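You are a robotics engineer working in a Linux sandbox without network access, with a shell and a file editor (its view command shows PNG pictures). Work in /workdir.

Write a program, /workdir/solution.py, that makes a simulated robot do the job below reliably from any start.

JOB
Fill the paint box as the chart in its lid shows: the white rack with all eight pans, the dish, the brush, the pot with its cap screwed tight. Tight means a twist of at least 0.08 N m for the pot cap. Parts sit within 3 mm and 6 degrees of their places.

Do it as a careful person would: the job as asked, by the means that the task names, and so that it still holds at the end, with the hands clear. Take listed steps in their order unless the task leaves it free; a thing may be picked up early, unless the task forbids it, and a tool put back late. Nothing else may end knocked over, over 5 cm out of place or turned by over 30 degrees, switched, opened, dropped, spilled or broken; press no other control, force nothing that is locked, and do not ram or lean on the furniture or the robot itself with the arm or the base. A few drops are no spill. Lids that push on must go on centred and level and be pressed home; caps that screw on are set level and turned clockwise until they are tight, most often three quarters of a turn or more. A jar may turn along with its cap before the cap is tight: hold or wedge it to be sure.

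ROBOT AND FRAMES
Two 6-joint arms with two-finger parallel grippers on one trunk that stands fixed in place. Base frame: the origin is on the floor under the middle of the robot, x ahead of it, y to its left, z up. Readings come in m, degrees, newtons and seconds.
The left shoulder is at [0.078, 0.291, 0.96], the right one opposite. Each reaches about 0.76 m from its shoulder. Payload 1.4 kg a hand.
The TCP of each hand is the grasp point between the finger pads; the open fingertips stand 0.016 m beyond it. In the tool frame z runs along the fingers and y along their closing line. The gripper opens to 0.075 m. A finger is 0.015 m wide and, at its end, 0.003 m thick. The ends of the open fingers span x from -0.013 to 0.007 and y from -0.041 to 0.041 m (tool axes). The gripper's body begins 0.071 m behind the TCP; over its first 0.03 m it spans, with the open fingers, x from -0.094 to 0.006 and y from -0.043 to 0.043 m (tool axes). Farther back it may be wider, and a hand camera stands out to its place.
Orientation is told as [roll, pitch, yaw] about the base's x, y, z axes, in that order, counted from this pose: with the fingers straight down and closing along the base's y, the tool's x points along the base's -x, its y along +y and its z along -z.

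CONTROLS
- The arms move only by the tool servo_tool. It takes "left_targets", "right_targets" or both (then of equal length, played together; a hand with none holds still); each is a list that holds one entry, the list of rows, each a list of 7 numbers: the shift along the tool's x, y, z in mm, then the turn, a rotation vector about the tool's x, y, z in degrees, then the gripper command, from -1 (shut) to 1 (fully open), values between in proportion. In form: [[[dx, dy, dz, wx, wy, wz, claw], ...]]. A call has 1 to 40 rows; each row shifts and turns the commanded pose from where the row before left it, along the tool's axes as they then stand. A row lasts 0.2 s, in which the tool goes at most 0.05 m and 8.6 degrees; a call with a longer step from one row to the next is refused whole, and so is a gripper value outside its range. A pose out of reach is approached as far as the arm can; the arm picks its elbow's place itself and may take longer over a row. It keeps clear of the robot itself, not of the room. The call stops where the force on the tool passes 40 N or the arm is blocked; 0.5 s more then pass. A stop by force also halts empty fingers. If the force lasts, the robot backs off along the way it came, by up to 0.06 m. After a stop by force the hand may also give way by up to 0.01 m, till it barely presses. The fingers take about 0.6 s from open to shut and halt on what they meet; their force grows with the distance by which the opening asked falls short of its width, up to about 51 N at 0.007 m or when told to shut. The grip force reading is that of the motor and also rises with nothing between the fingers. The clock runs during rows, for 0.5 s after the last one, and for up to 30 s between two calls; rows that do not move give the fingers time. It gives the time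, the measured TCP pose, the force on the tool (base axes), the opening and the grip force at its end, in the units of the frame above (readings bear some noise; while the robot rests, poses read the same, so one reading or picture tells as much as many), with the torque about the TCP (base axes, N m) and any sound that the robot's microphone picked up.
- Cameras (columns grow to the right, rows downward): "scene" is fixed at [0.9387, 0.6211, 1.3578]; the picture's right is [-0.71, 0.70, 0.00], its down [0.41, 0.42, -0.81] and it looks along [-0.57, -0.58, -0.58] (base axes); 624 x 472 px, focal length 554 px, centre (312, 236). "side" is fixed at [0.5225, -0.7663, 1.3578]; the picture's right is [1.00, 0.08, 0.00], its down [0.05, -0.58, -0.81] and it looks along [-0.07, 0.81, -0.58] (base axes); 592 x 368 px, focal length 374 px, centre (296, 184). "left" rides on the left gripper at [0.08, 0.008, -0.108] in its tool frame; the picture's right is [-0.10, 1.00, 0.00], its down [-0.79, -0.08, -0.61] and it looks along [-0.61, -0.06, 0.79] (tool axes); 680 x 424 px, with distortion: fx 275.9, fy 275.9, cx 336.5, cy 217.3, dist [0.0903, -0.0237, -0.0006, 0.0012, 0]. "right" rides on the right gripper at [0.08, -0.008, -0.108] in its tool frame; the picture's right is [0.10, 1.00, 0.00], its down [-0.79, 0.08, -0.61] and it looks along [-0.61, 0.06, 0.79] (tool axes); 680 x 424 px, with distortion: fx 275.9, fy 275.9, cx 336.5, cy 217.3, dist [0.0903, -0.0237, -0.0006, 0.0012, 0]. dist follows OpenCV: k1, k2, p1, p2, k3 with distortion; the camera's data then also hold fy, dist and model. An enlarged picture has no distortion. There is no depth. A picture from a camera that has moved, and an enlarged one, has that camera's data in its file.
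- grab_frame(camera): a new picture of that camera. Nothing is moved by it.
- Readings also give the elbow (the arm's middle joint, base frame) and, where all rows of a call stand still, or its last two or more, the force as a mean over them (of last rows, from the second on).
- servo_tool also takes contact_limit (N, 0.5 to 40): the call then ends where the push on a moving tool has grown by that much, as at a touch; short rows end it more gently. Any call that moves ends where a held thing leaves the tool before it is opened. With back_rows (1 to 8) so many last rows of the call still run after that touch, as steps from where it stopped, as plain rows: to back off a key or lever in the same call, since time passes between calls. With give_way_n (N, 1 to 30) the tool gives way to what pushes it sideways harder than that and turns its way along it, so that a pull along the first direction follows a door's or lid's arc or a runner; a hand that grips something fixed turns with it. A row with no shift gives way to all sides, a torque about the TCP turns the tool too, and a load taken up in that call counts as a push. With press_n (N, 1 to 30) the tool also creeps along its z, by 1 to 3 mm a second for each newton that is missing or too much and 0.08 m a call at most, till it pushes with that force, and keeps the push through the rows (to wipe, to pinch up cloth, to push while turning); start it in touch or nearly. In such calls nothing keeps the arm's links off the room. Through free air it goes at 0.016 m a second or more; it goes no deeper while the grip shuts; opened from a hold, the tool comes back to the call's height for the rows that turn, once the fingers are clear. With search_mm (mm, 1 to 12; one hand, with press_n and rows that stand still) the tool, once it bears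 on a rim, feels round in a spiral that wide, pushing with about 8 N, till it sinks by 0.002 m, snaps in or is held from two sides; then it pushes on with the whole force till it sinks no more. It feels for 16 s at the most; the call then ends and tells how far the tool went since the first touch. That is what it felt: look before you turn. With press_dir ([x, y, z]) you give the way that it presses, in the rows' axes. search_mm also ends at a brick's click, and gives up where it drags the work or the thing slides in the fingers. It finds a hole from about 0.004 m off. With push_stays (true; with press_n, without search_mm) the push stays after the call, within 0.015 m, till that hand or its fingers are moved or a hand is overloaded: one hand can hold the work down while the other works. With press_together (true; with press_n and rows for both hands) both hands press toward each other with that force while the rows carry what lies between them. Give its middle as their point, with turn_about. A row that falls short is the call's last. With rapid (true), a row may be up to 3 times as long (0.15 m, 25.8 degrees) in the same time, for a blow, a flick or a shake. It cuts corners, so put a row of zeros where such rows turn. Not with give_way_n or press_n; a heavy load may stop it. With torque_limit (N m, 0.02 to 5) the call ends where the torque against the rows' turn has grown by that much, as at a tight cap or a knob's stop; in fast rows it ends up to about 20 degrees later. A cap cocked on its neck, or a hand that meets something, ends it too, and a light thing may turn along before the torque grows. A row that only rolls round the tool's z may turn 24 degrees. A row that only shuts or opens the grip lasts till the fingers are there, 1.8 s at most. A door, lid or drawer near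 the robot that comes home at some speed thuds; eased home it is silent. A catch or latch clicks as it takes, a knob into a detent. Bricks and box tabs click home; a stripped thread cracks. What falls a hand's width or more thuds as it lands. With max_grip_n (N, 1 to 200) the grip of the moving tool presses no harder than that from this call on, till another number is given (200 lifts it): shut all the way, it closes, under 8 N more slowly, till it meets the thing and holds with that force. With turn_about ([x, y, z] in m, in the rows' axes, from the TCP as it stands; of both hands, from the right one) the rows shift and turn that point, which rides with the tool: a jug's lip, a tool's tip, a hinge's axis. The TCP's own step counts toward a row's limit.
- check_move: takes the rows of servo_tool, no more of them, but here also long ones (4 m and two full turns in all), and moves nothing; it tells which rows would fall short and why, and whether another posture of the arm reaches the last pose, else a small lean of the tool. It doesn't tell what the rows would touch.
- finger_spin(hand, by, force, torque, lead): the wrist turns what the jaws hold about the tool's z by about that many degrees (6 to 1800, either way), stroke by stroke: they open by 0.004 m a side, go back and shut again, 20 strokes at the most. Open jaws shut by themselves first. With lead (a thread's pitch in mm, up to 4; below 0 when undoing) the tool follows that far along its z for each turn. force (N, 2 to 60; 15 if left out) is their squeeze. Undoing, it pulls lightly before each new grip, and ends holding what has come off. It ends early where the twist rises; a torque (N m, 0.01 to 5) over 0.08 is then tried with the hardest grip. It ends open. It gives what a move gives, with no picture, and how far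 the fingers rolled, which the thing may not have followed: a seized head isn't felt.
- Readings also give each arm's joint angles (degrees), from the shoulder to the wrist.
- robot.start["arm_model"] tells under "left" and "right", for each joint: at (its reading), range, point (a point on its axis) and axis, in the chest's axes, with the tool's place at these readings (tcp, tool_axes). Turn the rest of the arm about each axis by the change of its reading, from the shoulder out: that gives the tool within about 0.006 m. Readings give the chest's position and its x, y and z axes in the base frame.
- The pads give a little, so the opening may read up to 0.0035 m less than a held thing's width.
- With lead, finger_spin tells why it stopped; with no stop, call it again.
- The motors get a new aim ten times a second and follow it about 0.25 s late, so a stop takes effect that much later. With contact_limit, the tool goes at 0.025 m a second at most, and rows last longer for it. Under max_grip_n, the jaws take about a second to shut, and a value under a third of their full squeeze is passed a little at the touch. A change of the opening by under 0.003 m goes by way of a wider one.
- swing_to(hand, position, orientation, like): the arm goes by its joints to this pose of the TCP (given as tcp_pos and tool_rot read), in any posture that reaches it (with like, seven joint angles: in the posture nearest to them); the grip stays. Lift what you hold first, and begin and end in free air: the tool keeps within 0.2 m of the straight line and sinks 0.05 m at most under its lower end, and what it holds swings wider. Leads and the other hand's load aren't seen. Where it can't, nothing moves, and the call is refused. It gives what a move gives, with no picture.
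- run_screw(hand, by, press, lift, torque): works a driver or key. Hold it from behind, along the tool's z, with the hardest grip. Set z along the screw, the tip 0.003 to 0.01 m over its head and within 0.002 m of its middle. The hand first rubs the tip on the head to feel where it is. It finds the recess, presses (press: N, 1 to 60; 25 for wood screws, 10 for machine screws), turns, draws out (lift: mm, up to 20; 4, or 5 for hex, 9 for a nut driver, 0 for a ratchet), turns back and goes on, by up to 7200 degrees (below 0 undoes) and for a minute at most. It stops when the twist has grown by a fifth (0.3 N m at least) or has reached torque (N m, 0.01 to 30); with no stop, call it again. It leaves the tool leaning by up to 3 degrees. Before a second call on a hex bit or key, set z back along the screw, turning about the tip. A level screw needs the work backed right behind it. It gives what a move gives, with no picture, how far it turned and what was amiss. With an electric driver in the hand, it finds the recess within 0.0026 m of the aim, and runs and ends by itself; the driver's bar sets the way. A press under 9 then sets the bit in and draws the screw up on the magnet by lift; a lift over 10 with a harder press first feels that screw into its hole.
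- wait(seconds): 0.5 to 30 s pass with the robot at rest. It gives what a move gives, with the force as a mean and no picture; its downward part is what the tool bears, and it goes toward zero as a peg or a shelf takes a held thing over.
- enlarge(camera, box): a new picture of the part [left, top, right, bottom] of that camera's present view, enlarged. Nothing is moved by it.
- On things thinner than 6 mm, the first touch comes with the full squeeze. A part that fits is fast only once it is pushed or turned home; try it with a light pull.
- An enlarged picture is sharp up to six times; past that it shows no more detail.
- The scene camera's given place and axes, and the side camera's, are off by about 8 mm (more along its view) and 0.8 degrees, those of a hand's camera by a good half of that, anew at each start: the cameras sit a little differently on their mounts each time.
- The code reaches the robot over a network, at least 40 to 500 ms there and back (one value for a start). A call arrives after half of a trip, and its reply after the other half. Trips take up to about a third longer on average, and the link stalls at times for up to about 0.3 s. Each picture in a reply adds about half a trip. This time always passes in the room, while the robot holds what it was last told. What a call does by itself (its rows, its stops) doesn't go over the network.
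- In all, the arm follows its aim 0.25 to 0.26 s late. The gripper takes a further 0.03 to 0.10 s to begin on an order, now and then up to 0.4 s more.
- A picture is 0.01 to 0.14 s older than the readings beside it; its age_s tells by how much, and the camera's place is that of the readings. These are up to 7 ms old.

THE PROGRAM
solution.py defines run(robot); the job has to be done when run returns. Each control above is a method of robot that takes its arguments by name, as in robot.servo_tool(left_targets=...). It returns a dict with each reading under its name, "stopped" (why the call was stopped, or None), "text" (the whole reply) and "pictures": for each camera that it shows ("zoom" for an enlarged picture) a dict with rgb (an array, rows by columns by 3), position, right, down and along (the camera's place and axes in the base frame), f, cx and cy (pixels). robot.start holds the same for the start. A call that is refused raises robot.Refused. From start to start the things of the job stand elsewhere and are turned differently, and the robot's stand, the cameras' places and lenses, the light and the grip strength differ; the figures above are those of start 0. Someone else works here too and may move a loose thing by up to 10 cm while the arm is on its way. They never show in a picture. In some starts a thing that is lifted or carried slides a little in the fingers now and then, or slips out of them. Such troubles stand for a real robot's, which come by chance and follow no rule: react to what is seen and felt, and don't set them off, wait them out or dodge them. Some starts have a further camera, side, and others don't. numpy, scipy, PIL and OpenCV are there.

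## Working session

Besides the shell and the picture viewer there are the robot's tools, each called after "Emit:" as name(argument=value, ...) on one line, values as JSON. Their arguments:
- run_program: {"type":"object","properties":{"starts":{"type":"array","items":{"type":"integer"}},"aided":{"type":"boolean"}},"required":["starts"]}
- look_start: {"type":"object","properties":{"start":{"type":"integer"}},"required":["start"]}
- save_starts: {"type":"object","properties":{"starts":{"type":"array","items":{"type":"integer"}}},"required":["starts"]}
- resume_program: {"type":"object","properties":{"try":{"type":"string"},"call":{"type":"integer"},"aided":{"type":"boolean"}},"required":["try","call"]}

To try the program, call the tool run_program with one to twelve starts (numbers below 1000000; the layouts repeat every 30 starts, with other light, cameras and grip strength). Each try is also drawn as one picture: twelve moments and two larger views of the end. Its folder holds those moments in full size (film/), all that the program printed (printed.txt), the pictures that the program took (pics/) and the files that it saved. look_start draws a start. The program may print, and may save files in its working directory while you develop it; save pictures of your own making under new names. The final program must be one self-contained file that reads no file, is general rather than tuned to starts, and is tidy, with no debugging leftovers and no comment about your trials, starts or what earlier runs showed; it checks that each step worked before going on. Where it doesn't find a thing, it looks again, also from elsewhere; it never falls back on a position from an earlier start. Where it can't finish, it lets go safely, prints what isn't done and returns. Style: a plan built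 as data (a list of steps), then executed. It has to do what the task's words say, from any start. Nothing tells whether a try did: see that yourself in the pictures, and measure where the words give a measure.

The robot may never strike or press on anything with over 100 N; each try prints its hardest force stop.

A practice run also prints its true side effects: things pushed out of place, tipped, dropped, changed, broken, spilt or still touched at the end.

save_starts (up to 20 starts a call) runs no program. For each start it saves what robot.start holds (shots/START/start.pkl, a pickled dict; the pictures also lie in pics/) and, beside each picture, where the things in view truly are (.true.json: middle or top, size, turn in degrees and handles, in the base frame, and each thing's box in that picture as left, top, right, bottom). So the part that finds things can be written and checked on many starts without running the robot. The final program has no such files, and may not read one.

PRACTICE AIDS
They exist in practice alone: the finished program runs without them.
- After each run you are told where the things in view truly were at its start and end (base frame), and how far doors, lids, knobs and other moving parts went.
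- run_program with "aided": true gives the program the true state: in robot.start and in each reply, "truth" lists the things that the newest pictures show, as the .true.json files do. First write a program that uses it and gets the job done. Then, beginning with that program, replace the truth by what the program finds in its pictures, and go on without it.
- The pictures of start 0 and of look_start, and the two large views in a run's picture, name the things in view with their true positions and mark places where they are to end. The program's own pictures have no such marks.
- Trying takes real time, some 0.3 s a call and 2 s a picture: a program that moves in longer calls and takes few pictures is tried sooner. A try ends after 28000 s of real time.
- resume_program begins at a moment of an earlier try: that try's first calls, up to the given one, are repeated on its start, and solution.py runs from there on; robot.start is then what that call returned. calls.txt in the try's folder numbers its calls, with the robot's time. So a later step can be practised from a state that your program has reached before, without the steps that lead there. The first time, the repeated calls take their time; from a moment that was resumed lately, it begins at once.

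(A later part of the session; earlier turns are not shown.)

```bash
cd /workdir; sed -n 45,86p runs/032_start241/trace.txt | grep -v "surprise\|press\|settle\|glide" | cut -c1-140; sed -n 160,211p runs/032_start256/trace.txt | grep -v "surprise\|press\|settle\|glide" | cut -c1-140; sed -n 95,178p src/b_shapes.py
```

```text
[105 219]   sight [-0.6  0.   7.6  0.1  0.4 -0.1] q [0.74, 0.66] true [0.  0.5 8.2] yaw 0 tilt 0
[112 229]   sight [-0.3  0.3  2.6 -0.3 -0.  -0.1] q [0.75, 0.7] true [0.  0.5 3.2] yaw 0 tilt 0
[114 232]   sight [-0.9  0.3  6.8  0.1  0.4  0.1] q [0.74, 0.7] true [0.4 0.5 7.2] yaw 0 tilt 0
[124 247]   sight [ 0.2  0.3  3.1  0.   0.1 -0.2] q [0.74, 0.7] true [0.4 0.5 3.2] yaw 0 tilt 0
[126 249]   sight [-1.1  0.1  4.1  0.1  0.8 -0.2] q [0.72, 0.73] true [-0.3  0.5  4.2] yaw -1 tilt 1
[132 258]   sight [-0.2  0.3  2.2 -0.4 -0.3  0. ] q [0.74, 0.71] true [-0.3  0.5  2.2] yaw 0 tilt 0
[134 261]   sight [-1.6  0.5  4.7  0.1  0.9 -0.1] q [0.72, 0.69] true [-0.3  0.5  4.2] yaw 0 tilt 1
[140 270]   sight [ 1.1  0.3  2.  -0.6 -0.8  0.1] q [0.75, 0.69] true [-0.3  0.5  2.2] yaw 0 tilt 1
[142 273]   sight [-0.3 -0.1  7.   0.2  0.4 -0.1] q [0.71, 0.67] true [ 1.  -0.5  7.2] yaw -1 tilt 0
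[147 281]   sight [-0.3  0.3  2.7  0.  -0.2 -0.2] q [0.74, 0.69] true [-1.  -0.4  3.2] yaw -1 tilt 1
[147 281]  recover pink the pink does not go in
[148 284]  set down at [465. 150.] -90
[158 304]  set [464.65 151.17] err [-1.3 -0.8 -0.3] z 0.768 tilt 0
[160 308]    found pink [465. 151.] err [-1.2 -1.1  0. ] z 0.768 tilt 0
[160 308] TROUBLE the pink does not go in
[160 308] PICK pink left w 19 lean 24 cost 2.0 4.6  q [ 16.  40.  95.  36.  67. -70.]
[338 635]   sight [-3.   0.5 11.1  0.   0.6 -0.2] q [0.61, 0.69] true [0.5 0.7 6.9] yaw 90 tilt 1
[346 647]   sight [ 0.7 -0.8 13.  -0.2  0.4 -0.4] q [0.58, 0.71] true [ 3.5 -0.3  8.9] yaw 90 tilt 0
[348 650]   sight [-1.1  0.  44.8  0.   1.2 -0.3] q [0.57, 0.63] true [ 2.5 -0.3 40.9] yaw 90 tilt 0
[350 654]   sight [-1.1  0.8 32.6  0.   0.4  0.3] q [0.57, 0.68] true [ 1.5  0.7 27.9] yaw 91 tilt 1
[352 657]   sight [ 0.3  0.1 12.8 -0.1  0.3  0.1] q [0.61, 0.74] true [3.5 0.7 8.9] yaw 91 tilt 1
[356 663]   sight [ 0.5 -0.1 12.5 -0.4  0.   0. ] q [0.59, 0.72] true [ 3.5 -0.3  8.9] yaw 91 tilt 1
[358 666]   sight [-0.4  0.1 43.5 -0.2  0.3  0.3] q [0.58, 0.62] true [ 2.5 -0.3 38.9] yaw 91 tilt 1
[360 669]   sight [-0.8 -0.6 35.7 -0.1  0.   0.1] q [0.56, 0.66] true [ 2.5 -0.3 31.9] yaw 90 tilt 1
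[362 672]   sight [-2.3  0.1 12.2  0.   0.3 -0.1] q [0.59, 0.74] true [0.5 0.7 7.9] yaw 90 tilt 1
[369 682]   sight [-3.   0.3  4.5  0.1 -1.2  0.1] q [0.63, 0.71] true [-0.5  0.6 -0.1] yaw 90 tilt 0
[371 686]   sight [-2.7  0.4 11.   0.1  0.5 -0.2] q [0.62, 0.7] true [0.5 0.7 6.9] yaw 90 tilt 2
[379 698]   sight [-3.   0.2  4.6  0.2  0.5  0.5] q [0.62, 0.72] true [ 0.5  0.7 -0.1] yaw 90 tilt 1
[381 700]   sight [-2.7  0.2  9.6  0.1  0.5 -0.1] q [0.62, 0.78] true [ 0.5 -0.3  5.9] yaw 90 tilt 2
[388 711]   sight [-2.8  0.1  4.4  0.2  0.6  0.3] q [0.64, 0.72] true [ 0.5 -0.3 -0.1] yaw 90 tilt 1
[390 714]   sight [-2.8  0.3  7.7  0.   0.7  0.1] q [0.64, 0.74] true [0.5 0.7 3.9] yaw 90 tilt 2
[402 733]   sight [-2.8  0.3  4.3  0.2  0.4  0.2] q [0.62, 0.73] true [ 0.5  0.7 -0.1] yaw 90 tilt 1
[402 733]  recover pot the pot does not go in
[403 736]  set down at [405. 120.] 0
[412 750]  set [406.15 119.19] err [ 2.2 -1.8  0.1] z 0.774 tilt 0
[414 754]    found pot [406. 119.] err [ 2.3 -1.9 -0.1] z 0.774 tilt 0
[414 754] TROUBLE the pot does not go in

def placed(T, solids):
    return [(apply(T, np.asarray(corners, float) * MM) / MM, material) for corners, material in solids]


# The box's x points from its front to its hinge; long things lie along their own y; z is 0 underneath.
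LINING, WELL_FLOOR = 8.2, 3.8 * MM
WELLS = [side * (20.5 + 25.5 * k) for side, k in [(1, 3), (1, 2), (1, 1), (1, 0), (-1, 0), (-1, 1), (-1, 2), (-1, 3)]]
POCKETS = {"rack": (39.5, 0, 18.3, 111.4, 13.2), "dish": (-8, -30, 18.3, 60.5, 12.2),
           "pot": (-21, 85, 20.3, 20.3, 16.2), "brush": (-48, -30, 9.6, 81.4, 10.8)}
HINGE = pose(Ry(110 * DEG), (0.0695, 0, 0.018))
SWATCHES = apply(HINGE, np.array([(-107, y, 25.5) for y in WELLS]) * MM)
CHART_PAPER = apply(HINGE, np.array([(-83, y, 25.5) for y in WELLS]) * MM)
BRUSH_AXIS = pose(Rx(-np.pi / 2), (0, 0, 0.006))


def box_shape():
    solids = walls(0, 0, 61, 118.3, 0.8, 17.7, 6.7, "wood") + slab(61, 118.3, 0.8, LINING, "lining")
    for x, y, hx, hy, rim in POCKETS.values():
        solids += walls(x, y, hx, hy, LINING, rim, 3.1, "wood", 0.3, 1)
    x = POCKETS["brush"][0]
    for y in (0, -60):
        for xs, zs in (((x - 9.4, x + 9.4), (LINING, 15.7)), ((x - 9.4, x - 6.9), (15.7, 26)), ((x + 6.9, x + 9.4), (15.7, 26))):
            solids += block(xs, (y - 3.9, y + 3.9), zs, "brass")
    return Shape(solids, 4)


def lid_shape():
    return Shape(placed(HINGE, walls(-69.5, 0, 61, 118.3, 0, 30, 6.7, "wood")
                        + block((-137.5, -1.5), (-125, 125), (26, 30), "wood")), 6)


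@functools.cache
def rack_shape(pans=()):
    """The rack, with the pans that are given by their paint and well."""
    solids = slab(18.1, 109.4, 0.8, 3.4, "hollow") + slab(11.6, 5.3, 3.4, 26.5, "white")
    for y in WELLS:
        solids += walls(0, y, 15.2, 9.5, 3.4, 9.4, 2.9, "white", 0.8, 3.7)
    for paint, y in pans:
        solids += placed(shift(0, y, WELL_FLOOR), pan_solids(paint))
    return Shape(solids, 2.5)


def dish_shape():
    solids = slab(16.3, 58.2, 0.8, 2.3, "hollow")
    for y in (-40.1, 0, 40.1):
        solids += walls(0, y, 16.3, 18.1, 0.8, 15.8, 1.8, "white")
    return Shape(solids, 2.5)


def brush_shape():
    return Shape(placed(BRUSH_AXIS, lathe([(4, 78), (5.6, 65), (5.6, -38)], "handle")
                        + lathe([(5.5, -38), (4, -58)], "steel")
                        + lathe([(4, -58), (4.3, -65), (0.3, -79)], "hair")), 2.5)


def pan_solids(paint):
    cake = [(sx * (14.1 - inset), sy * (8.7 - inset), z) for sx in (-1, 1) for sy in (-1, 1)
            for inset, z in ((0, 13.2), (0, 14.9), (0.7, 15.6))]
    return slab(15, 9.5, 0.4, 13.2, "white") + [(cake, paint)]


def pot_shape():
    return Shape(slab(19.9, 19.9, 0.8, 20.1, "teal") + tube(11.6, 14.5, 20.1, 27.8, "teal"), 2)


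def cap_shape():
    return Shape(lathe([(18.6, 0.8), (18.6, 10.7), (18.4, 11.5)], "white", 32), 2)


def stand_shape():
    """A red foot with an upright rod, which is no part of the job and must not be knocked over."""
    return Shape(lathe([(55, 0.8), (55, 6)], "handle", 32) + slab(7, 7, 6, 40, "beech") + slab(3.5, 3.5, 40, 197, "beech"), 4)


def finger_solids(side):
    """In the tool's frame with the hand shut: sections of z, back x, front x, inner y and outer y."""
    sections = [(16, -5.7, 6.5, 0, 2.85), (-10.4, -27.7, 6.3, 0.5, 7.6), (-20, -37.6, 6.6, 1.5, 11.2),
                (-41.9, -55.4, 6.4, 2.3, 20.5), (-55, -96, 6.5, 2, 26), (-70, -96, 6.5, 2, 26)]
    return [([(x, side * y, z) for z, *sizes in sections[k:k + 2] for x in sizes[:2] for y in sizes[2:]], "hand")
            for k in range(5)]


FINGERS = {side: Shape(finger_solids(side), 1.5) for side in (-1, 1)}
```

```bash
cd /workdir; sed -n 1,94p src/b_shapes.py; sed -n 122,304p src/c_vision.py
```

```text
# ---------------------------------------------------------------- shapes of the parts and the hand

COLOURS = {
    "table": (170, 94, 30), "white": (236, 217, 177), "hollow": (195, 173, 137), "wood": (95, 62, 42),
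    "lining": (188, 159, 114), "brass": (190, 130, 25), "teal": (48, 98, 80), "handle": (182, 62, 43),
    "steel": (180, 158, 125), "hair": (100, 58, 35), "beech": (205, 150, 90), "hand": (45, 38, 30),
    "yellow": (238, 194, 48), "orange": (241, 120, 47), "red": (203, 60, 44), "pink": (242, 151, 150),
    "purple": (120, 69, 120), "blue": (71, 100, 160), "green": (71, 134, 62), "black": (68, 57, 44)}
PAINTS = ("yellow", "orange", "red", "pink", "purple", "blue", "green", "black")


class Shape:
    """A union of convex solids, each given by its corners and material, with points along its edges."""

    def __init__(self, solids, step):
        planes, first, colours, points, tangents, skin = [], [], [], [], [], []
        for corners, material in solids:
            corners = np.asarray(corners, float) * MM
            hull = ConvexHull(corners)
            _, faces, face_of = np.unique(hull.equations.round(5) + 0.0, axis=0, return_index=True, return_inverse=True)
            face_of = face_of.ravel()
            first.append(len(planes))
            planes += list(hull.equations[faces])
            colours += [COLOURS[material]] * len(faces)
            for i, k in np.argwhere(face_of[:, None] < face_of[hull.neighbors]):
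                a, b = corners[np.delete(hull.simplices[i], k)]
                length = np.linalg.norm(b - a)
                if length > 0.4 * step * MM:
                    n = max(1, round(length / (step * MM)))
                    points.append(a + np.outer((np.arange(n) + 0.5) / n, b - a))
                    tangents.append(np.tile((b - a) / length, (n, 1)))
            skin += list(corners[hull.simplices])
        self.planes, self.first = np.array(planes, np.float32), np.array(first)
        self.solid_of = np.searchsorted(self.first, np.arange(len(planes)), side="right") - 1
        self.colours, self.triangles = np.array(colours, float), np.array(skin)
        self.low, self.high = self.triangles.min((0, 1)), self.triangles.max((0, 1))
        self.middle, self.radius = (self.low + self.high) / 2, np.linalg.norm(self.high - self.low) / 2
        points, tangents = np.vstack(points), np.vstack(tangents)
        across = np.cross(tangents, [0.31, 0.53, 0.79])
        across /= np.linalg.norm(across, axis=1)[:, None]
        around = [np.cos(a) * across + np.sin(a) * np.cross(tangents, across) for a in np.arange(8) * np.pi / 4]
        exposed = np.any([self.distance(points + 0.1 * MM * way) > 0 for way in around], axis=0)
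        self.points, self.tangents = points[exposed], tangents[exposed]
        self.faces = np.random.default_rng(0).uniform(self.low, self.high, (300, 3))

    def distance(self, points):
        heights = points.astype(np.float32) @ self.planes[:, :3].T + self.planes[:, 3]
        return np.maximum.reduceat(heights, self.first, axis=1).min(1)

    def cast(self, eye, rays):
        """How far each ray goes before it hits, and the face that it hits."""
        slope = rays.astype(np.float32) @ self.planes[:, :3].T
        with np.errstate(divide="ignore", invalid="ignore"):
            t = -(self.planes[:, :3] @ eye + self.planes[:, 3]).astype(np.float32) / slope
        entry = np.where(slope < 0, t, np.float32(0))
        near = np.maximum.reduceat(entry, self.first, axis=1)
        far = np.minimum.reduceat(np.where(slope < 0, np.float32(9), t), self.first, axis=1)
        near[(near > far) | (near <= 0)] = 9
        return near.min(1), np.where(self.solid_of == near.argmin(1)[:, None], entry, -1).argmax(1)

    def skin(self, gap):
        """Points all over the surface, about `gap` apart."""
        weights = np.array([(i, j, 12 - i - j) for i in range(13) for j in range(13 - i)]) / 12
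        points = (weights @ self.triangles).reshape(-1, 3)
        points = np.vstack([self.triangles.reshape(-1, 3), points[self.distance(points) > -0.1 * MM]])
        return points[np.unique(np.floor(points / gap), axis=0, return_index=True)[1]]


def block(xs, ys, zs, material):
    return [(list(itertools.product(xs, ys, zs)), material)]


def slab(hx, hy, z0, z1, material):
    return block((-hx, hx), (-hy, hy), (z0, z1), material)


def walls(x, y, hx, hy, z0, z1, thick, material, bevel=0.0, drop=0.0):
    """Four walls round an opening of half-sizes hx and hy, bevelled on the inside."""
    section = [(0, z0), (0, z1 - drop), (bevel, z1), (thick, z1), (thick, z0)]
    ring = [(1, 1), (-1, 1), (-1, -1), (1, -1)]
    return [([(x + sx * (hx + out), y + sy * (hy + out), z) for sx, sy in (ring[k - 1], ring[k])
              for out, z in section], material) for k in range(4)]


def lathe(profile, material, sides=16):
    angles = np.arange(sides) * 2 * np.pi / sides
    return [([(r * np.cos(a), r * np.sin(a), z) for r, z in profile for a in angles], material)]


def tube(inner, outer, z0, z1, material, sides=20):
    angles = np.arange(sides + 1) * 2 * np.pi / sides
    return [([(r * np.cos(a), r * np.sin(a), z) for a in angles[k:k + 2] for r in (inner, outer)
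              for z in (z0, z1)], material) for k in range(sides)]

        return depth, item, normal, colour * (light + (1 - light) * np.array([0.66, 0.57, 0.52]))


class Outline:
    """The edges of a shape that a view should show, with the step in colour expected across each."""

    def __init__(self, view, shape, T, others, most, gap):
        self.view, items = view, [(shape, T), *others]
        points = apply(T, shape.points)
        pixels, distance = view.project(points), np.linalg.norm(points - view.eye, axis=1)
        along = view.project(points + shape.tangents @ T[:3, :3].T * 1e-4) - pixels
        length = np.linalg.norm(along, axis=1)
        chosen = np.flatnonzero(view.inside(pixels) & (length * distance / view.f > 0.25e-4))
        chosen = np.random.default_rng(0).permutation(chosen)[:most]
        pixels, distance = pixels[chosen], distance[chosen]
        across = along[chosen, ::-1] * [-1, 1] / length[chosen, None]

        def both_sides(gap):
            return [a.reshape(2, len(pixels), *a.shape[1:])
                    for a in view.trace(items, np.vstack([pixels - gap * across, pixels + gap * across]))]

        depth, item, normal, colour = both_sides(0.15)
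        slack = 4e-4 + distance / view.f
        seen = ((np.abs(depth - distance) < slack) & (item == 0)).any(0) & (depth.min(0) > distance - slack)
        seen &= (np.abs(colour[0] - colour[1]).max(1) > 25) | ((normal[0] * normal[1]).sum(1) < 0.8)
        chosen, pixels, across = chosen[seen], pixels[seen], across[seen]
        colours = both_sides(gap)[3]
        axis, power = self.contrast(*colours)
        strong = (power > 0.6) & (colours.max((0, 2)) > 80)
        self.points, self.across, self.colours = shape.points[chosen[strong]], across[strong], colours[:, strong]
        self.axis, self.weight = axis[strong] / power[strong, None], np.clip(power[strong] / 6, 0.15, 1)

    @staticmethod
    def contrast(a, b):
        """The direction in colour that tells two sides apart best, and how well it does."""
        noise = 0.05 * (a[:, :, None] * a[:, None] + b[:, :, None] * b[:, None]) + 150 * np.eye(3)
        axis = np.linalg.solve(noise, (b - a)[:, :, None])[:, :, 0]
        return axis, (axis * (b - a)).sum(1)

    def allow_for_shade(self, T):
        pixels = self.view.project(apply(T, self.points)) + np.array([-2.5, 2.5])[:, None, None] * self.across
        axis, power = self.contrast(*self.view.shaded(np.vstack(self.colours), np.vstack(pixels)).reshape(2, -1, 3))
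        self.axis = axis / np.maximum(power, 0.8)[:, None]

    def scores(self, poses, blur, most=170):
        """How well the edges show for each of many poses."""
        points = self.points[:most] @ poses[:, :3, :3].transpose(0, 2, 1) + poses[:, None, :3, 3]
        pixels, across = self.view.project(points), self.across[:most] * (1 + 1.2 * blur)
        step = self.view.sample(pixels + across, blur) - self.view.sample(pixels - across, blur)
        step = np.clip(np.einsum("pnc,nc->pn", step, self.axis[:most]), -0.15, 0.5) * self.view.inside(pixels)
        return 2 * step @ self.weight[:most] / self.weight[:most].sum()

    def match(self, T, reach):
        """The nearest strong edge in the picture across each point, and its strength."""
        pixels, span = self.view.project(apply(T, self.points)), np.arange(-reach - 3, reach + 4)
        profile = (self.view.sample(pixels[:, None] + span[:, None] * self.across[:, None]) * self.axis[:, None]).sum(2)
        slope, span = 0.7 * (profile[:, 3:-1] - profile[:, 1:-3]) + 0.3 * (profile[:, 4:] - profile[:, :-4]), span[3:-3]
        before, at, after = slope[:, :-2], slope[:, 1:-1], slope[:, 2:]
        peak = (at >= before) & (at > after)
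        best = (peak * (np.clip(at, 0, 0.5) + 0.1 * at) * np.exp(-0.5 * (span / (0.7 * reach)) ** 2)).argmax(1)
        before, at, after, peak = (a[np.arange(len(best)), best] for a in (before, at, after, peak))
        found = span[best] + np.clip(0.5 * (before - after) / np.minimum(before - 2 * at + after, -1e-6), -0.5, 0.5)
        return pixels + found[:, None] * self.across, np.clip(at / 0.3 - 0.2, 0, 1) * peak * self.view.inside(pixels)

    def misfit(self, T, found):
        return ((found - self.view.project(apply(T, self.points))) * self.across).sum(1)

    def slopes(self, T, directions):
        """How far each point moves along its direction in the picture for a twist of the shape."""
        view, points = self.view, apply(T, self.points)
        local = (points - view.eye) @ view.T[:3, :3]
        way = np.c_[directions, -(directions * local[:, :2]).sum(1) / local[:, 2]] * view.f / local[:, 2:] @ view.T[:3, :3].T
        return np.c_[way, np.cross(points - T[:3, 3], way)]


def search(view, shape, T, doubt, others):
    """The pose within the doubt at which the edges show best, from a coarse grid to a fine one."""
    prior, root, limit = T, np.linalg.cholesky(doubt), np.inf
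    while True:
        outline = Outline(view, shape, T, others, 900, 2.5)
        if len(outline.points) < 12:
            return T
        J = np.vstack([outline.slopes(T, a) for a in (outline.across, outline.across[:, ::-1] * [-1, 1])]) @ root
        power, modes = np.linalg.eigh(J.T @ J / len(outline.points))
        size = np.sqrt(np.maximum(power, 1e-9))
        span, step = np.minimum(3 * size, limit), 2.0
        while np.prod(2 * np.round(span / step) + 1) > 3000:
            step *= 1.1
        grid = np.stack(np.meshgrid(*[np.arange(-n, n + 1) for n in np.round(span / step)]), -1).reshape(-1, 6)
        twists = (grid * step / size) @ (root @ modes).T
        poses = np.tile(T, (len(twists), 1, 1))
        poses[:, :3, :3] = Rotation.from_rotvec(twists[:, 3:]).as_matrix() @ T[:3, :3]
        poses[:, :3, 3] += twists[:, :3]
        surprise = (np.linalg.solve(root, (twists + offset(T, prior)).T) ** 2).sum(0)
        T = poses[(outline.scores(poses, max(0.7, 0.4 * step)) - 0.005 * surprise).argmax()]
        if step < 3.5:
            return T
        limit = min(1.2 * step, 0.6 * limit)


def surface_check(view, shape, T, others):
    """The share of a shape that is in view, and the share of its upward faces that have their colour."""
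    pixels = view.project(apply(T, shape.faces))
    alone = view.trace([(shape, T)], pixels)[1] == 0
    _, item, normal, colour = view.trace([(shape, T), *others], pixels)
    shown = (item == 0) & view.inside(pixels)
    share, upward = shown.sum() / max(alone.sum(), 1), shown & (normal[:, 2] > 0.6)
    if upward.sum() < 5:
        return share, 1.0
    seen, colour = view.sample(pixels[None, upward])[0], colour[upward].round()
    return share, sum(likeness(seen[(colour == c).all(1)], c).sum() for c in np.unique(colour, axis=0)) / len(seen)


def fit_floor(view, points, origin):
    """The doubt that no number of edge points takes away, as the shapes are not exact."""
    middle = points.mean(0)
    ray, size = middle - view.eye, np.linalg.norm(points.std(0))
    across = 0.08 * MM + 0.25 * np.linalg.norm(ray) / view.f
    floor = np.diag(np.repeat([across, across / size], 3) ** 2)
    floor[:3, :3] += np.outer(ray, ray) * (1.3 * across / size) ** 2
    return lever(origin - middle) @ floor @ lever(origin - middle).T


def measure(view, shape, prior, doubt, others):
    """Fits a shape that is expected at a pose, within a doubt, to the edges in a view."""
    T, expectation = search(view, shape, prior, doubt, others), np.linalg.inv(doubt)
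    for reach in (6, 4, 3, 2):
        if reach in (6, 3):
            outline = Outline(view, shape, T, others, 2000, 1.5)
            if len(outline.points) < 12:
                return NO_FIT
        if reach < 4:
            outline.allow_for_shade(T)
        found, strength = outline.match(T, reach)
        for share in (0.6, 0.45, 0.3, 0.25):
            misfit, J = outline.misfit(T, found), outline.slopes(T, outline.across)
            weight = outline.weight * strength / (1 + (misfit / max(0.8, reach * share)) ** 2) ** 2
            weight *= 2 * min(1, 40 / max(weight.sum(), 1e-9))
            information = J.T @ (J * weight[:, None])
            T = nudge(T, np.linalg.solve(information + expectation, J.T @ (weight * misfit) - expectation @ offset(T, prior)))
    edges = np.average(strength * np.exp(-0.5 * (outline.misfit(T, found) / 1.3) ** 2), weights=outline.weight)
    shown, colours = surface_check(view, shape, T, others)
    floor = fit_floor(view, apply(T, outline.points), T[:3, 3])
    return Fit(T, edges, min(1, 0.25 + colours), shown, information, (information + expectation) @ offset(T, prior), floor)


def spot(view, colours, patch, yaws, others):
    """The few places and headings where a patch of some colours shows best on the table, beside other things."""
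    hx, hy, height = np.array(patch) * MM
    rgb = cv2.GaussianBlur(view.rgb, (0, 0), 0.7)
    mask = view.from_above(np.max([likeness(rgb, COLOURS[colour]) for colour in colours], axis=0) * view.beside(others), height)
    n = int(np.hypot(hx, hy) / CELL) + 6
    x, y = np.mgrid[-n:n + 1, -n:n + 1] * CELL
    responses = []
    for yaw in yaws:
        outside = np.maximum(np.abs(x * np.cos(yaw) + y * np.sin(yaw)) - hx, np.abs(y * np.cos(yaw) - x * np.sin(yaw)) - hy)
        core, ring = outside <= 0, (outside > 0.004) & (outside < 0.01)
        responses.append(cv2.filter2D(mask, -1, (core / core.sum() - 0.8 * ring / ring.sum()).astype(np.float32),
                                      borderType=cv2.BORDER_CONSTANT))
    best, places = np.max(responses, axis=0), []
    while len(places) < 3 and best.max() > 0.15:
        i, j = np.unravel_index(best.argmax(), best.shape)
        places.append(on_table(*TABLE_CELLS[i, j, :2], yaws[np.argmax([r[i, j] for r in responses])]))
        best[np.linalg.norm(TABLE_CELLS - TABLE_CELLS[i, j], axis=2) < 0.025] = 0
    return places


def ways_of_lying(view, shape, point, faces, others):
    """The poses that fit best of those in which a shape lies on one of some faces near a point, at whatever height."""
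    reach = 0.3 * shape.radius + 0.009
    grid = np.array([(x, y, 0) for x in np.linspace(-reach, reach, 13) for y in np.linspace(-reach, reach, 13)])
    pixels = view.project(point + grid)
    ground = np.percentile(np.maximum(view.eye[2] + view.trace(others, pixels)[0] * view.rays(pixels)[:, 2], TABLE), 75)
    blur, ray, ways = max(1, 0.09 * reach * view.f / np.linalg.norm(point - view.eye)), point - view.eye, []
    for face, yaw in itertools.product(faces, np.arange(0, 2 * np.pi, min(15 * DEG, 0.008 / shape.radius))):
        height = min(ground, TABLE + 0.025) + np.abs(face[2]) @ (shape.high - shape.middle)
        T = pose(Rz(yaw) @ face, view.eye + ray * (height - view.eye[2]) / ray[2]) @ shift(*-shape.middle)
        outline = Outline(view, shape, T, [], 400, 2.5)
        if len(outline.points) > 12:
            poses = np.array([shift(*step) @ T for step in grid])
            scores = outline.scores(poses, blur)
            ways.append((scores.max(), poses[scores.argmax()]))
    return sorted(ways, key=lambda way: -way[0])[:8]
```

```bash
cd /workdir; sed -n 28,111p src/e_filter.py; grep -n "def tool_axes" -A5 src/a_frames.py; grep -n "def levelled" -A10 src/a_frames.py; grep -n "^LIMITS" -A2 src/a_frames.py; sed -n 14,52p src/f_arm.py; cat tools/wrap_topple.py
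```

```text
        kalman.cov = np.pad(kalman.cov, (0, 6))
        self.reset(local, doubt, parent)

    @property
    def outer(self):
        return self.parent.pose if self.parent else np.eye(4)

    @property
    def pose(self):
        return self.outer @ self.local

    def own_slope(self, point):
        return lever(point - self.pose[:3, 3]) @ np.kron(np.eye(2), self.outer[:3, :3])

    def slope(self, point):
        """How the twist at a point that rides on this frame depends on the filter's errors."""
        H = self.parent.slope(point) if self.parent else np.zeros((6, len(self.kalman.cov)))
        H[:, self.slot] += self.own_slope(point)
        return H

    def correct(self, twist):
        self.local = nudge(self.local, twist)

    def loosen(self, doubt):
        self.kalman.cov[self.slot, self.slot] += doubt

    def fade(self, share):
        self.kalman.cov[self.slot] *= share
        self.kalman.cov[:, self.slot] *= share

    def reset(self, local, doubt, parent=None):
        self.local, self.parent = local, parent
        self.fade(0)
        self.loosen(doubt)

    def attach(self, parent):
        """Lets the frame ride on another parent from where it is."""
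        T = self.pose
        H = self.slope(T[:3, 3]) - (parent.slope(T[:3, 3]) if parent else 0)
        self.parent = parent
        self.local = inverse(self.outer) @ T
        self.kalman.mix(self.slot, np.kron(np.eye(2), self.outer[:3, :3].T) @ H)

    def against(self, other, local):
        """The offset from a pose on another frame, in that frame's axes, and how it depends on the errors."""
        point = self.pose[:3, 3]
        H = np.kron(np.eye(2), other.pose[:3, :3].T) @ (self.slope(point) - other.slope(point))
        return offset(inverse(other.pose) @ self.pose, local), H

    def expect(self, other, local, within):
        """Tells the filter that the pose on another frame is about this, within some mm and degrees."""
        off, H = self.against(other, local)
        information = np.diag((np.array(within) * UNITS) ** -2.0)
        self.kalman.update(H, information, -information @ off, 0)

    def surprise(self, other, local, within):
        """By how many deviations the frame seems to be off a pose on another frame."""
        off, H = self.against(other, local)
        return deviations(off, H @ self.kalman.cov @ H.T + np.diag(np.array(within) * UNITS) ** 2)


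class Linkage(Frame):
    """An arm's joints: they are off their readings by offsets, by the first one's play and by the wrist's sag."""

    def __init__(self, kalman, hand, base):
        super().__init__(kalman, np.eye(4), np.diag(np.array([0.5, 1, 1, 2, 1.3, 2.3]) * DEG) ** 2, base)
        self.hand, self.offsets, self.play, self.q = hand, np.zeros(6), 0.0, None

    def errors(self, q):
        return self.offsets + WRIST_GIVE * burden(self.hand, q) + self.play * np.eye(6)[0]

    def read(self, q):
        if self.q is not None:
            self.play = np.clip(self.play - (q - self.q)[0], -PLAY, PLAY)
        self.q = q
        self.correct(np.zeros(6))

    def own_slope(self, point):
        J = jacobian(self.hand, self.q + self.offsets, apply(inverse(self.outer), point))
        return np.kron(np.eye(2), self.outer[:3, :3]) @ J

    def correct(self, twist):
        self.offsets = self.offsets + twist
        self.local = forward(self.hand, self.q + self.errors(self.q))
120:def tool_axes(heading, lean):
121-    """Fingers down, leaning towards the heading, and closing across it."""
122-    return Rz(heading) @ Ry(-lean) @ DOWN
123-
124-
125-def shoulder(hand):
80:def levelled(R):
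81-    """Axes turned by as little as makes one of them upright."""
82-    upward = max(np.vstack([R.T, -R.T]), key=lambda axis: axis[2])
83-    return Rotation.align_vectors([UP], [upward])[0].as_matrix() @ R
84-
85-
86-def inverse(T):
87-    return pose(T[:3, :3].T, -T[:3, :3].T @ T[:3, 3])
88-
89-
90-def apply(T, points):
35:LIMITS = np.array([[-148, 173], [-88, 118], [2, 175], [-88, 88], [2, 178], [-118, 118]]) * DEG
36-UPPER_ARM, FOREARM, FOREARM_BEND = 0.264, np.hypot(0.245, 0.06), np.arctan2(0.245, 0.06)
37-WRIST_TO_TCP = np.array([0.1663, 0.0, -0.044])
def reported_pose(reply, hand):
    R = Rotation.from_euler("xyz", reply[f"{hand}_tool_rot"], degrees=True).as_matrix()
    return pose(R @ DOWN, reply[f"{hand}_tcp_pos"])


class Arm:
    """One arm. Postures are joint readings; poses are where the tool truly is, as the filter has it."""

    def __init__(self, robot, kalman, hand):
        self.robot, self.hand = robot, hand
        pivot, L = shift(*shoulder(hand)), lever(-shoulder(hand))
        doubt = np.diag(np.r_[np.array([8, 2.5, 4]) * MM, np.array([0.3, 0.5, 0.15]) * DEG] ** 2)
        self.base = Frame(kalman, pivot @ pose(Ry(-DEG)) @ inverse(pivot), L @ doubt @ L.T)
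        self.linkage = Linkage(kalman, hand, self.base)
        self.tool = Frame(kalman, np.eye(4), TOOL_DOUBT, self.linkage)
        self.aim = reported_pose(robot.start, hand)
        self.mount = inverse(self.aim) @ camera_pose(robot.start["pictures"][hand])
        self.camera = Frame(kalman, self.mount, spread(3, 5, 0.4, 0.4), self.tool)
        self.opening, self.width, self.breakaway = FULL_WIDTH, robot.start[f"{hand}_width"], BREAKAWAY.copy()
        self.linkage.read(joints(hand, self.aim))
        self.load = 0.0

    @property
    def q(self):
        return self.linkage.q

    def read(self, T):
        """Takes in a pose as the motors report it; the farther the arm went, the less its last error holds."""
        q = joints(self.hand, T)
        if q is not None:
            travel = np.abs(q - self.q).max()
            keep = np.exp(-travel / (30 * DEG))
            self.tool.local = nudge(np.eye(4), keep * offset(self.tool.local, np.eye(4)))
            self.tool.fade(keep)
            self.tool.loosen((1 - keep ** 2) * TOOL_DOUBT + min(1, travel / (0.2 * DEG)) * TOOL_JITTER)
            swing = np.kron(np.eye(2), T[:3, :3].T) @ jacobian(self.hand, q, T[:3, 3])[:, 0] * min(abs(q - self.q)[0] / 2, 0.8 * PLAY)
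            self.tool.loosen(np.outer(swing, swing))
            self.linkage.read(q)

import sys; sys.path.insert(0,'/workdir/dev')
from tr import *
def body(robot,G):
    sol.ATTEMPTS=3;G.limit=1500
    job=Job(robot);job.get_bearings();w=job.world;job.plan=G.plan=make_plan(w.chart())
    def topple(name,axes):
        part=job.parts[name];turns=part.handling.turns
        for _ in range(2):
            job.find(part)
            places=[T@s for T in itertools.islice(free_spots(w,part,part.pose[:3,3]),120) for s in spins(2)]
            keys=[(arm,i) for arm in w.arms.values() for i,(g,h) in enumerate(part.grasps) if g is not RAKE and not g.headings and any(points_down(pose(axes)@t@h) for t in turns)]
            m=move_to_spot(w,part,stances(w,part,part.pose,turns,1,keys),[T@part.lying(axes) for T in places],None,5)
            if not m: G.P('TROUBLE no topple',name);return
            before=levelled(part.pose[:3,:3])[2].copy();job.make(m);t=robot.truth[INV[name]];G.P('DROP toppled',name,t['centre'],t['tilt'],part.found,part.pose[2,:3].round(1))
            if np.abs(before-part.pose[2,:3]).max()>.5: return
    pans=sorted(PAINTS,key=lambda p:abs(job.parts[p].pose[0,3]-.43))[:3]
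    for name,axes in ((pans[0],Rx(60*DEG)),(pans[0],Rx(150*DEG)),(pans[1],Ry(70*DEG)),(pans[2],Rx(60*DEG)),('pot',Rx(70*DEG))):
        sol.attempt(topple,name,axes)
    job.plan=G.plan=[s for s in job.plan if s.part in pans+['pot']]
    for n in pans+['pot']: job.parts[n].found=False;job.parts[n].reset(on_table(*(job.parts[n].pose[:2,3]+.015),0),spread(2,1,1,3))
    job.work_through();job.withdraw();print([(s.part,job.done(s)) for s in job.plan])
def run(robot): main(robot,body)
```

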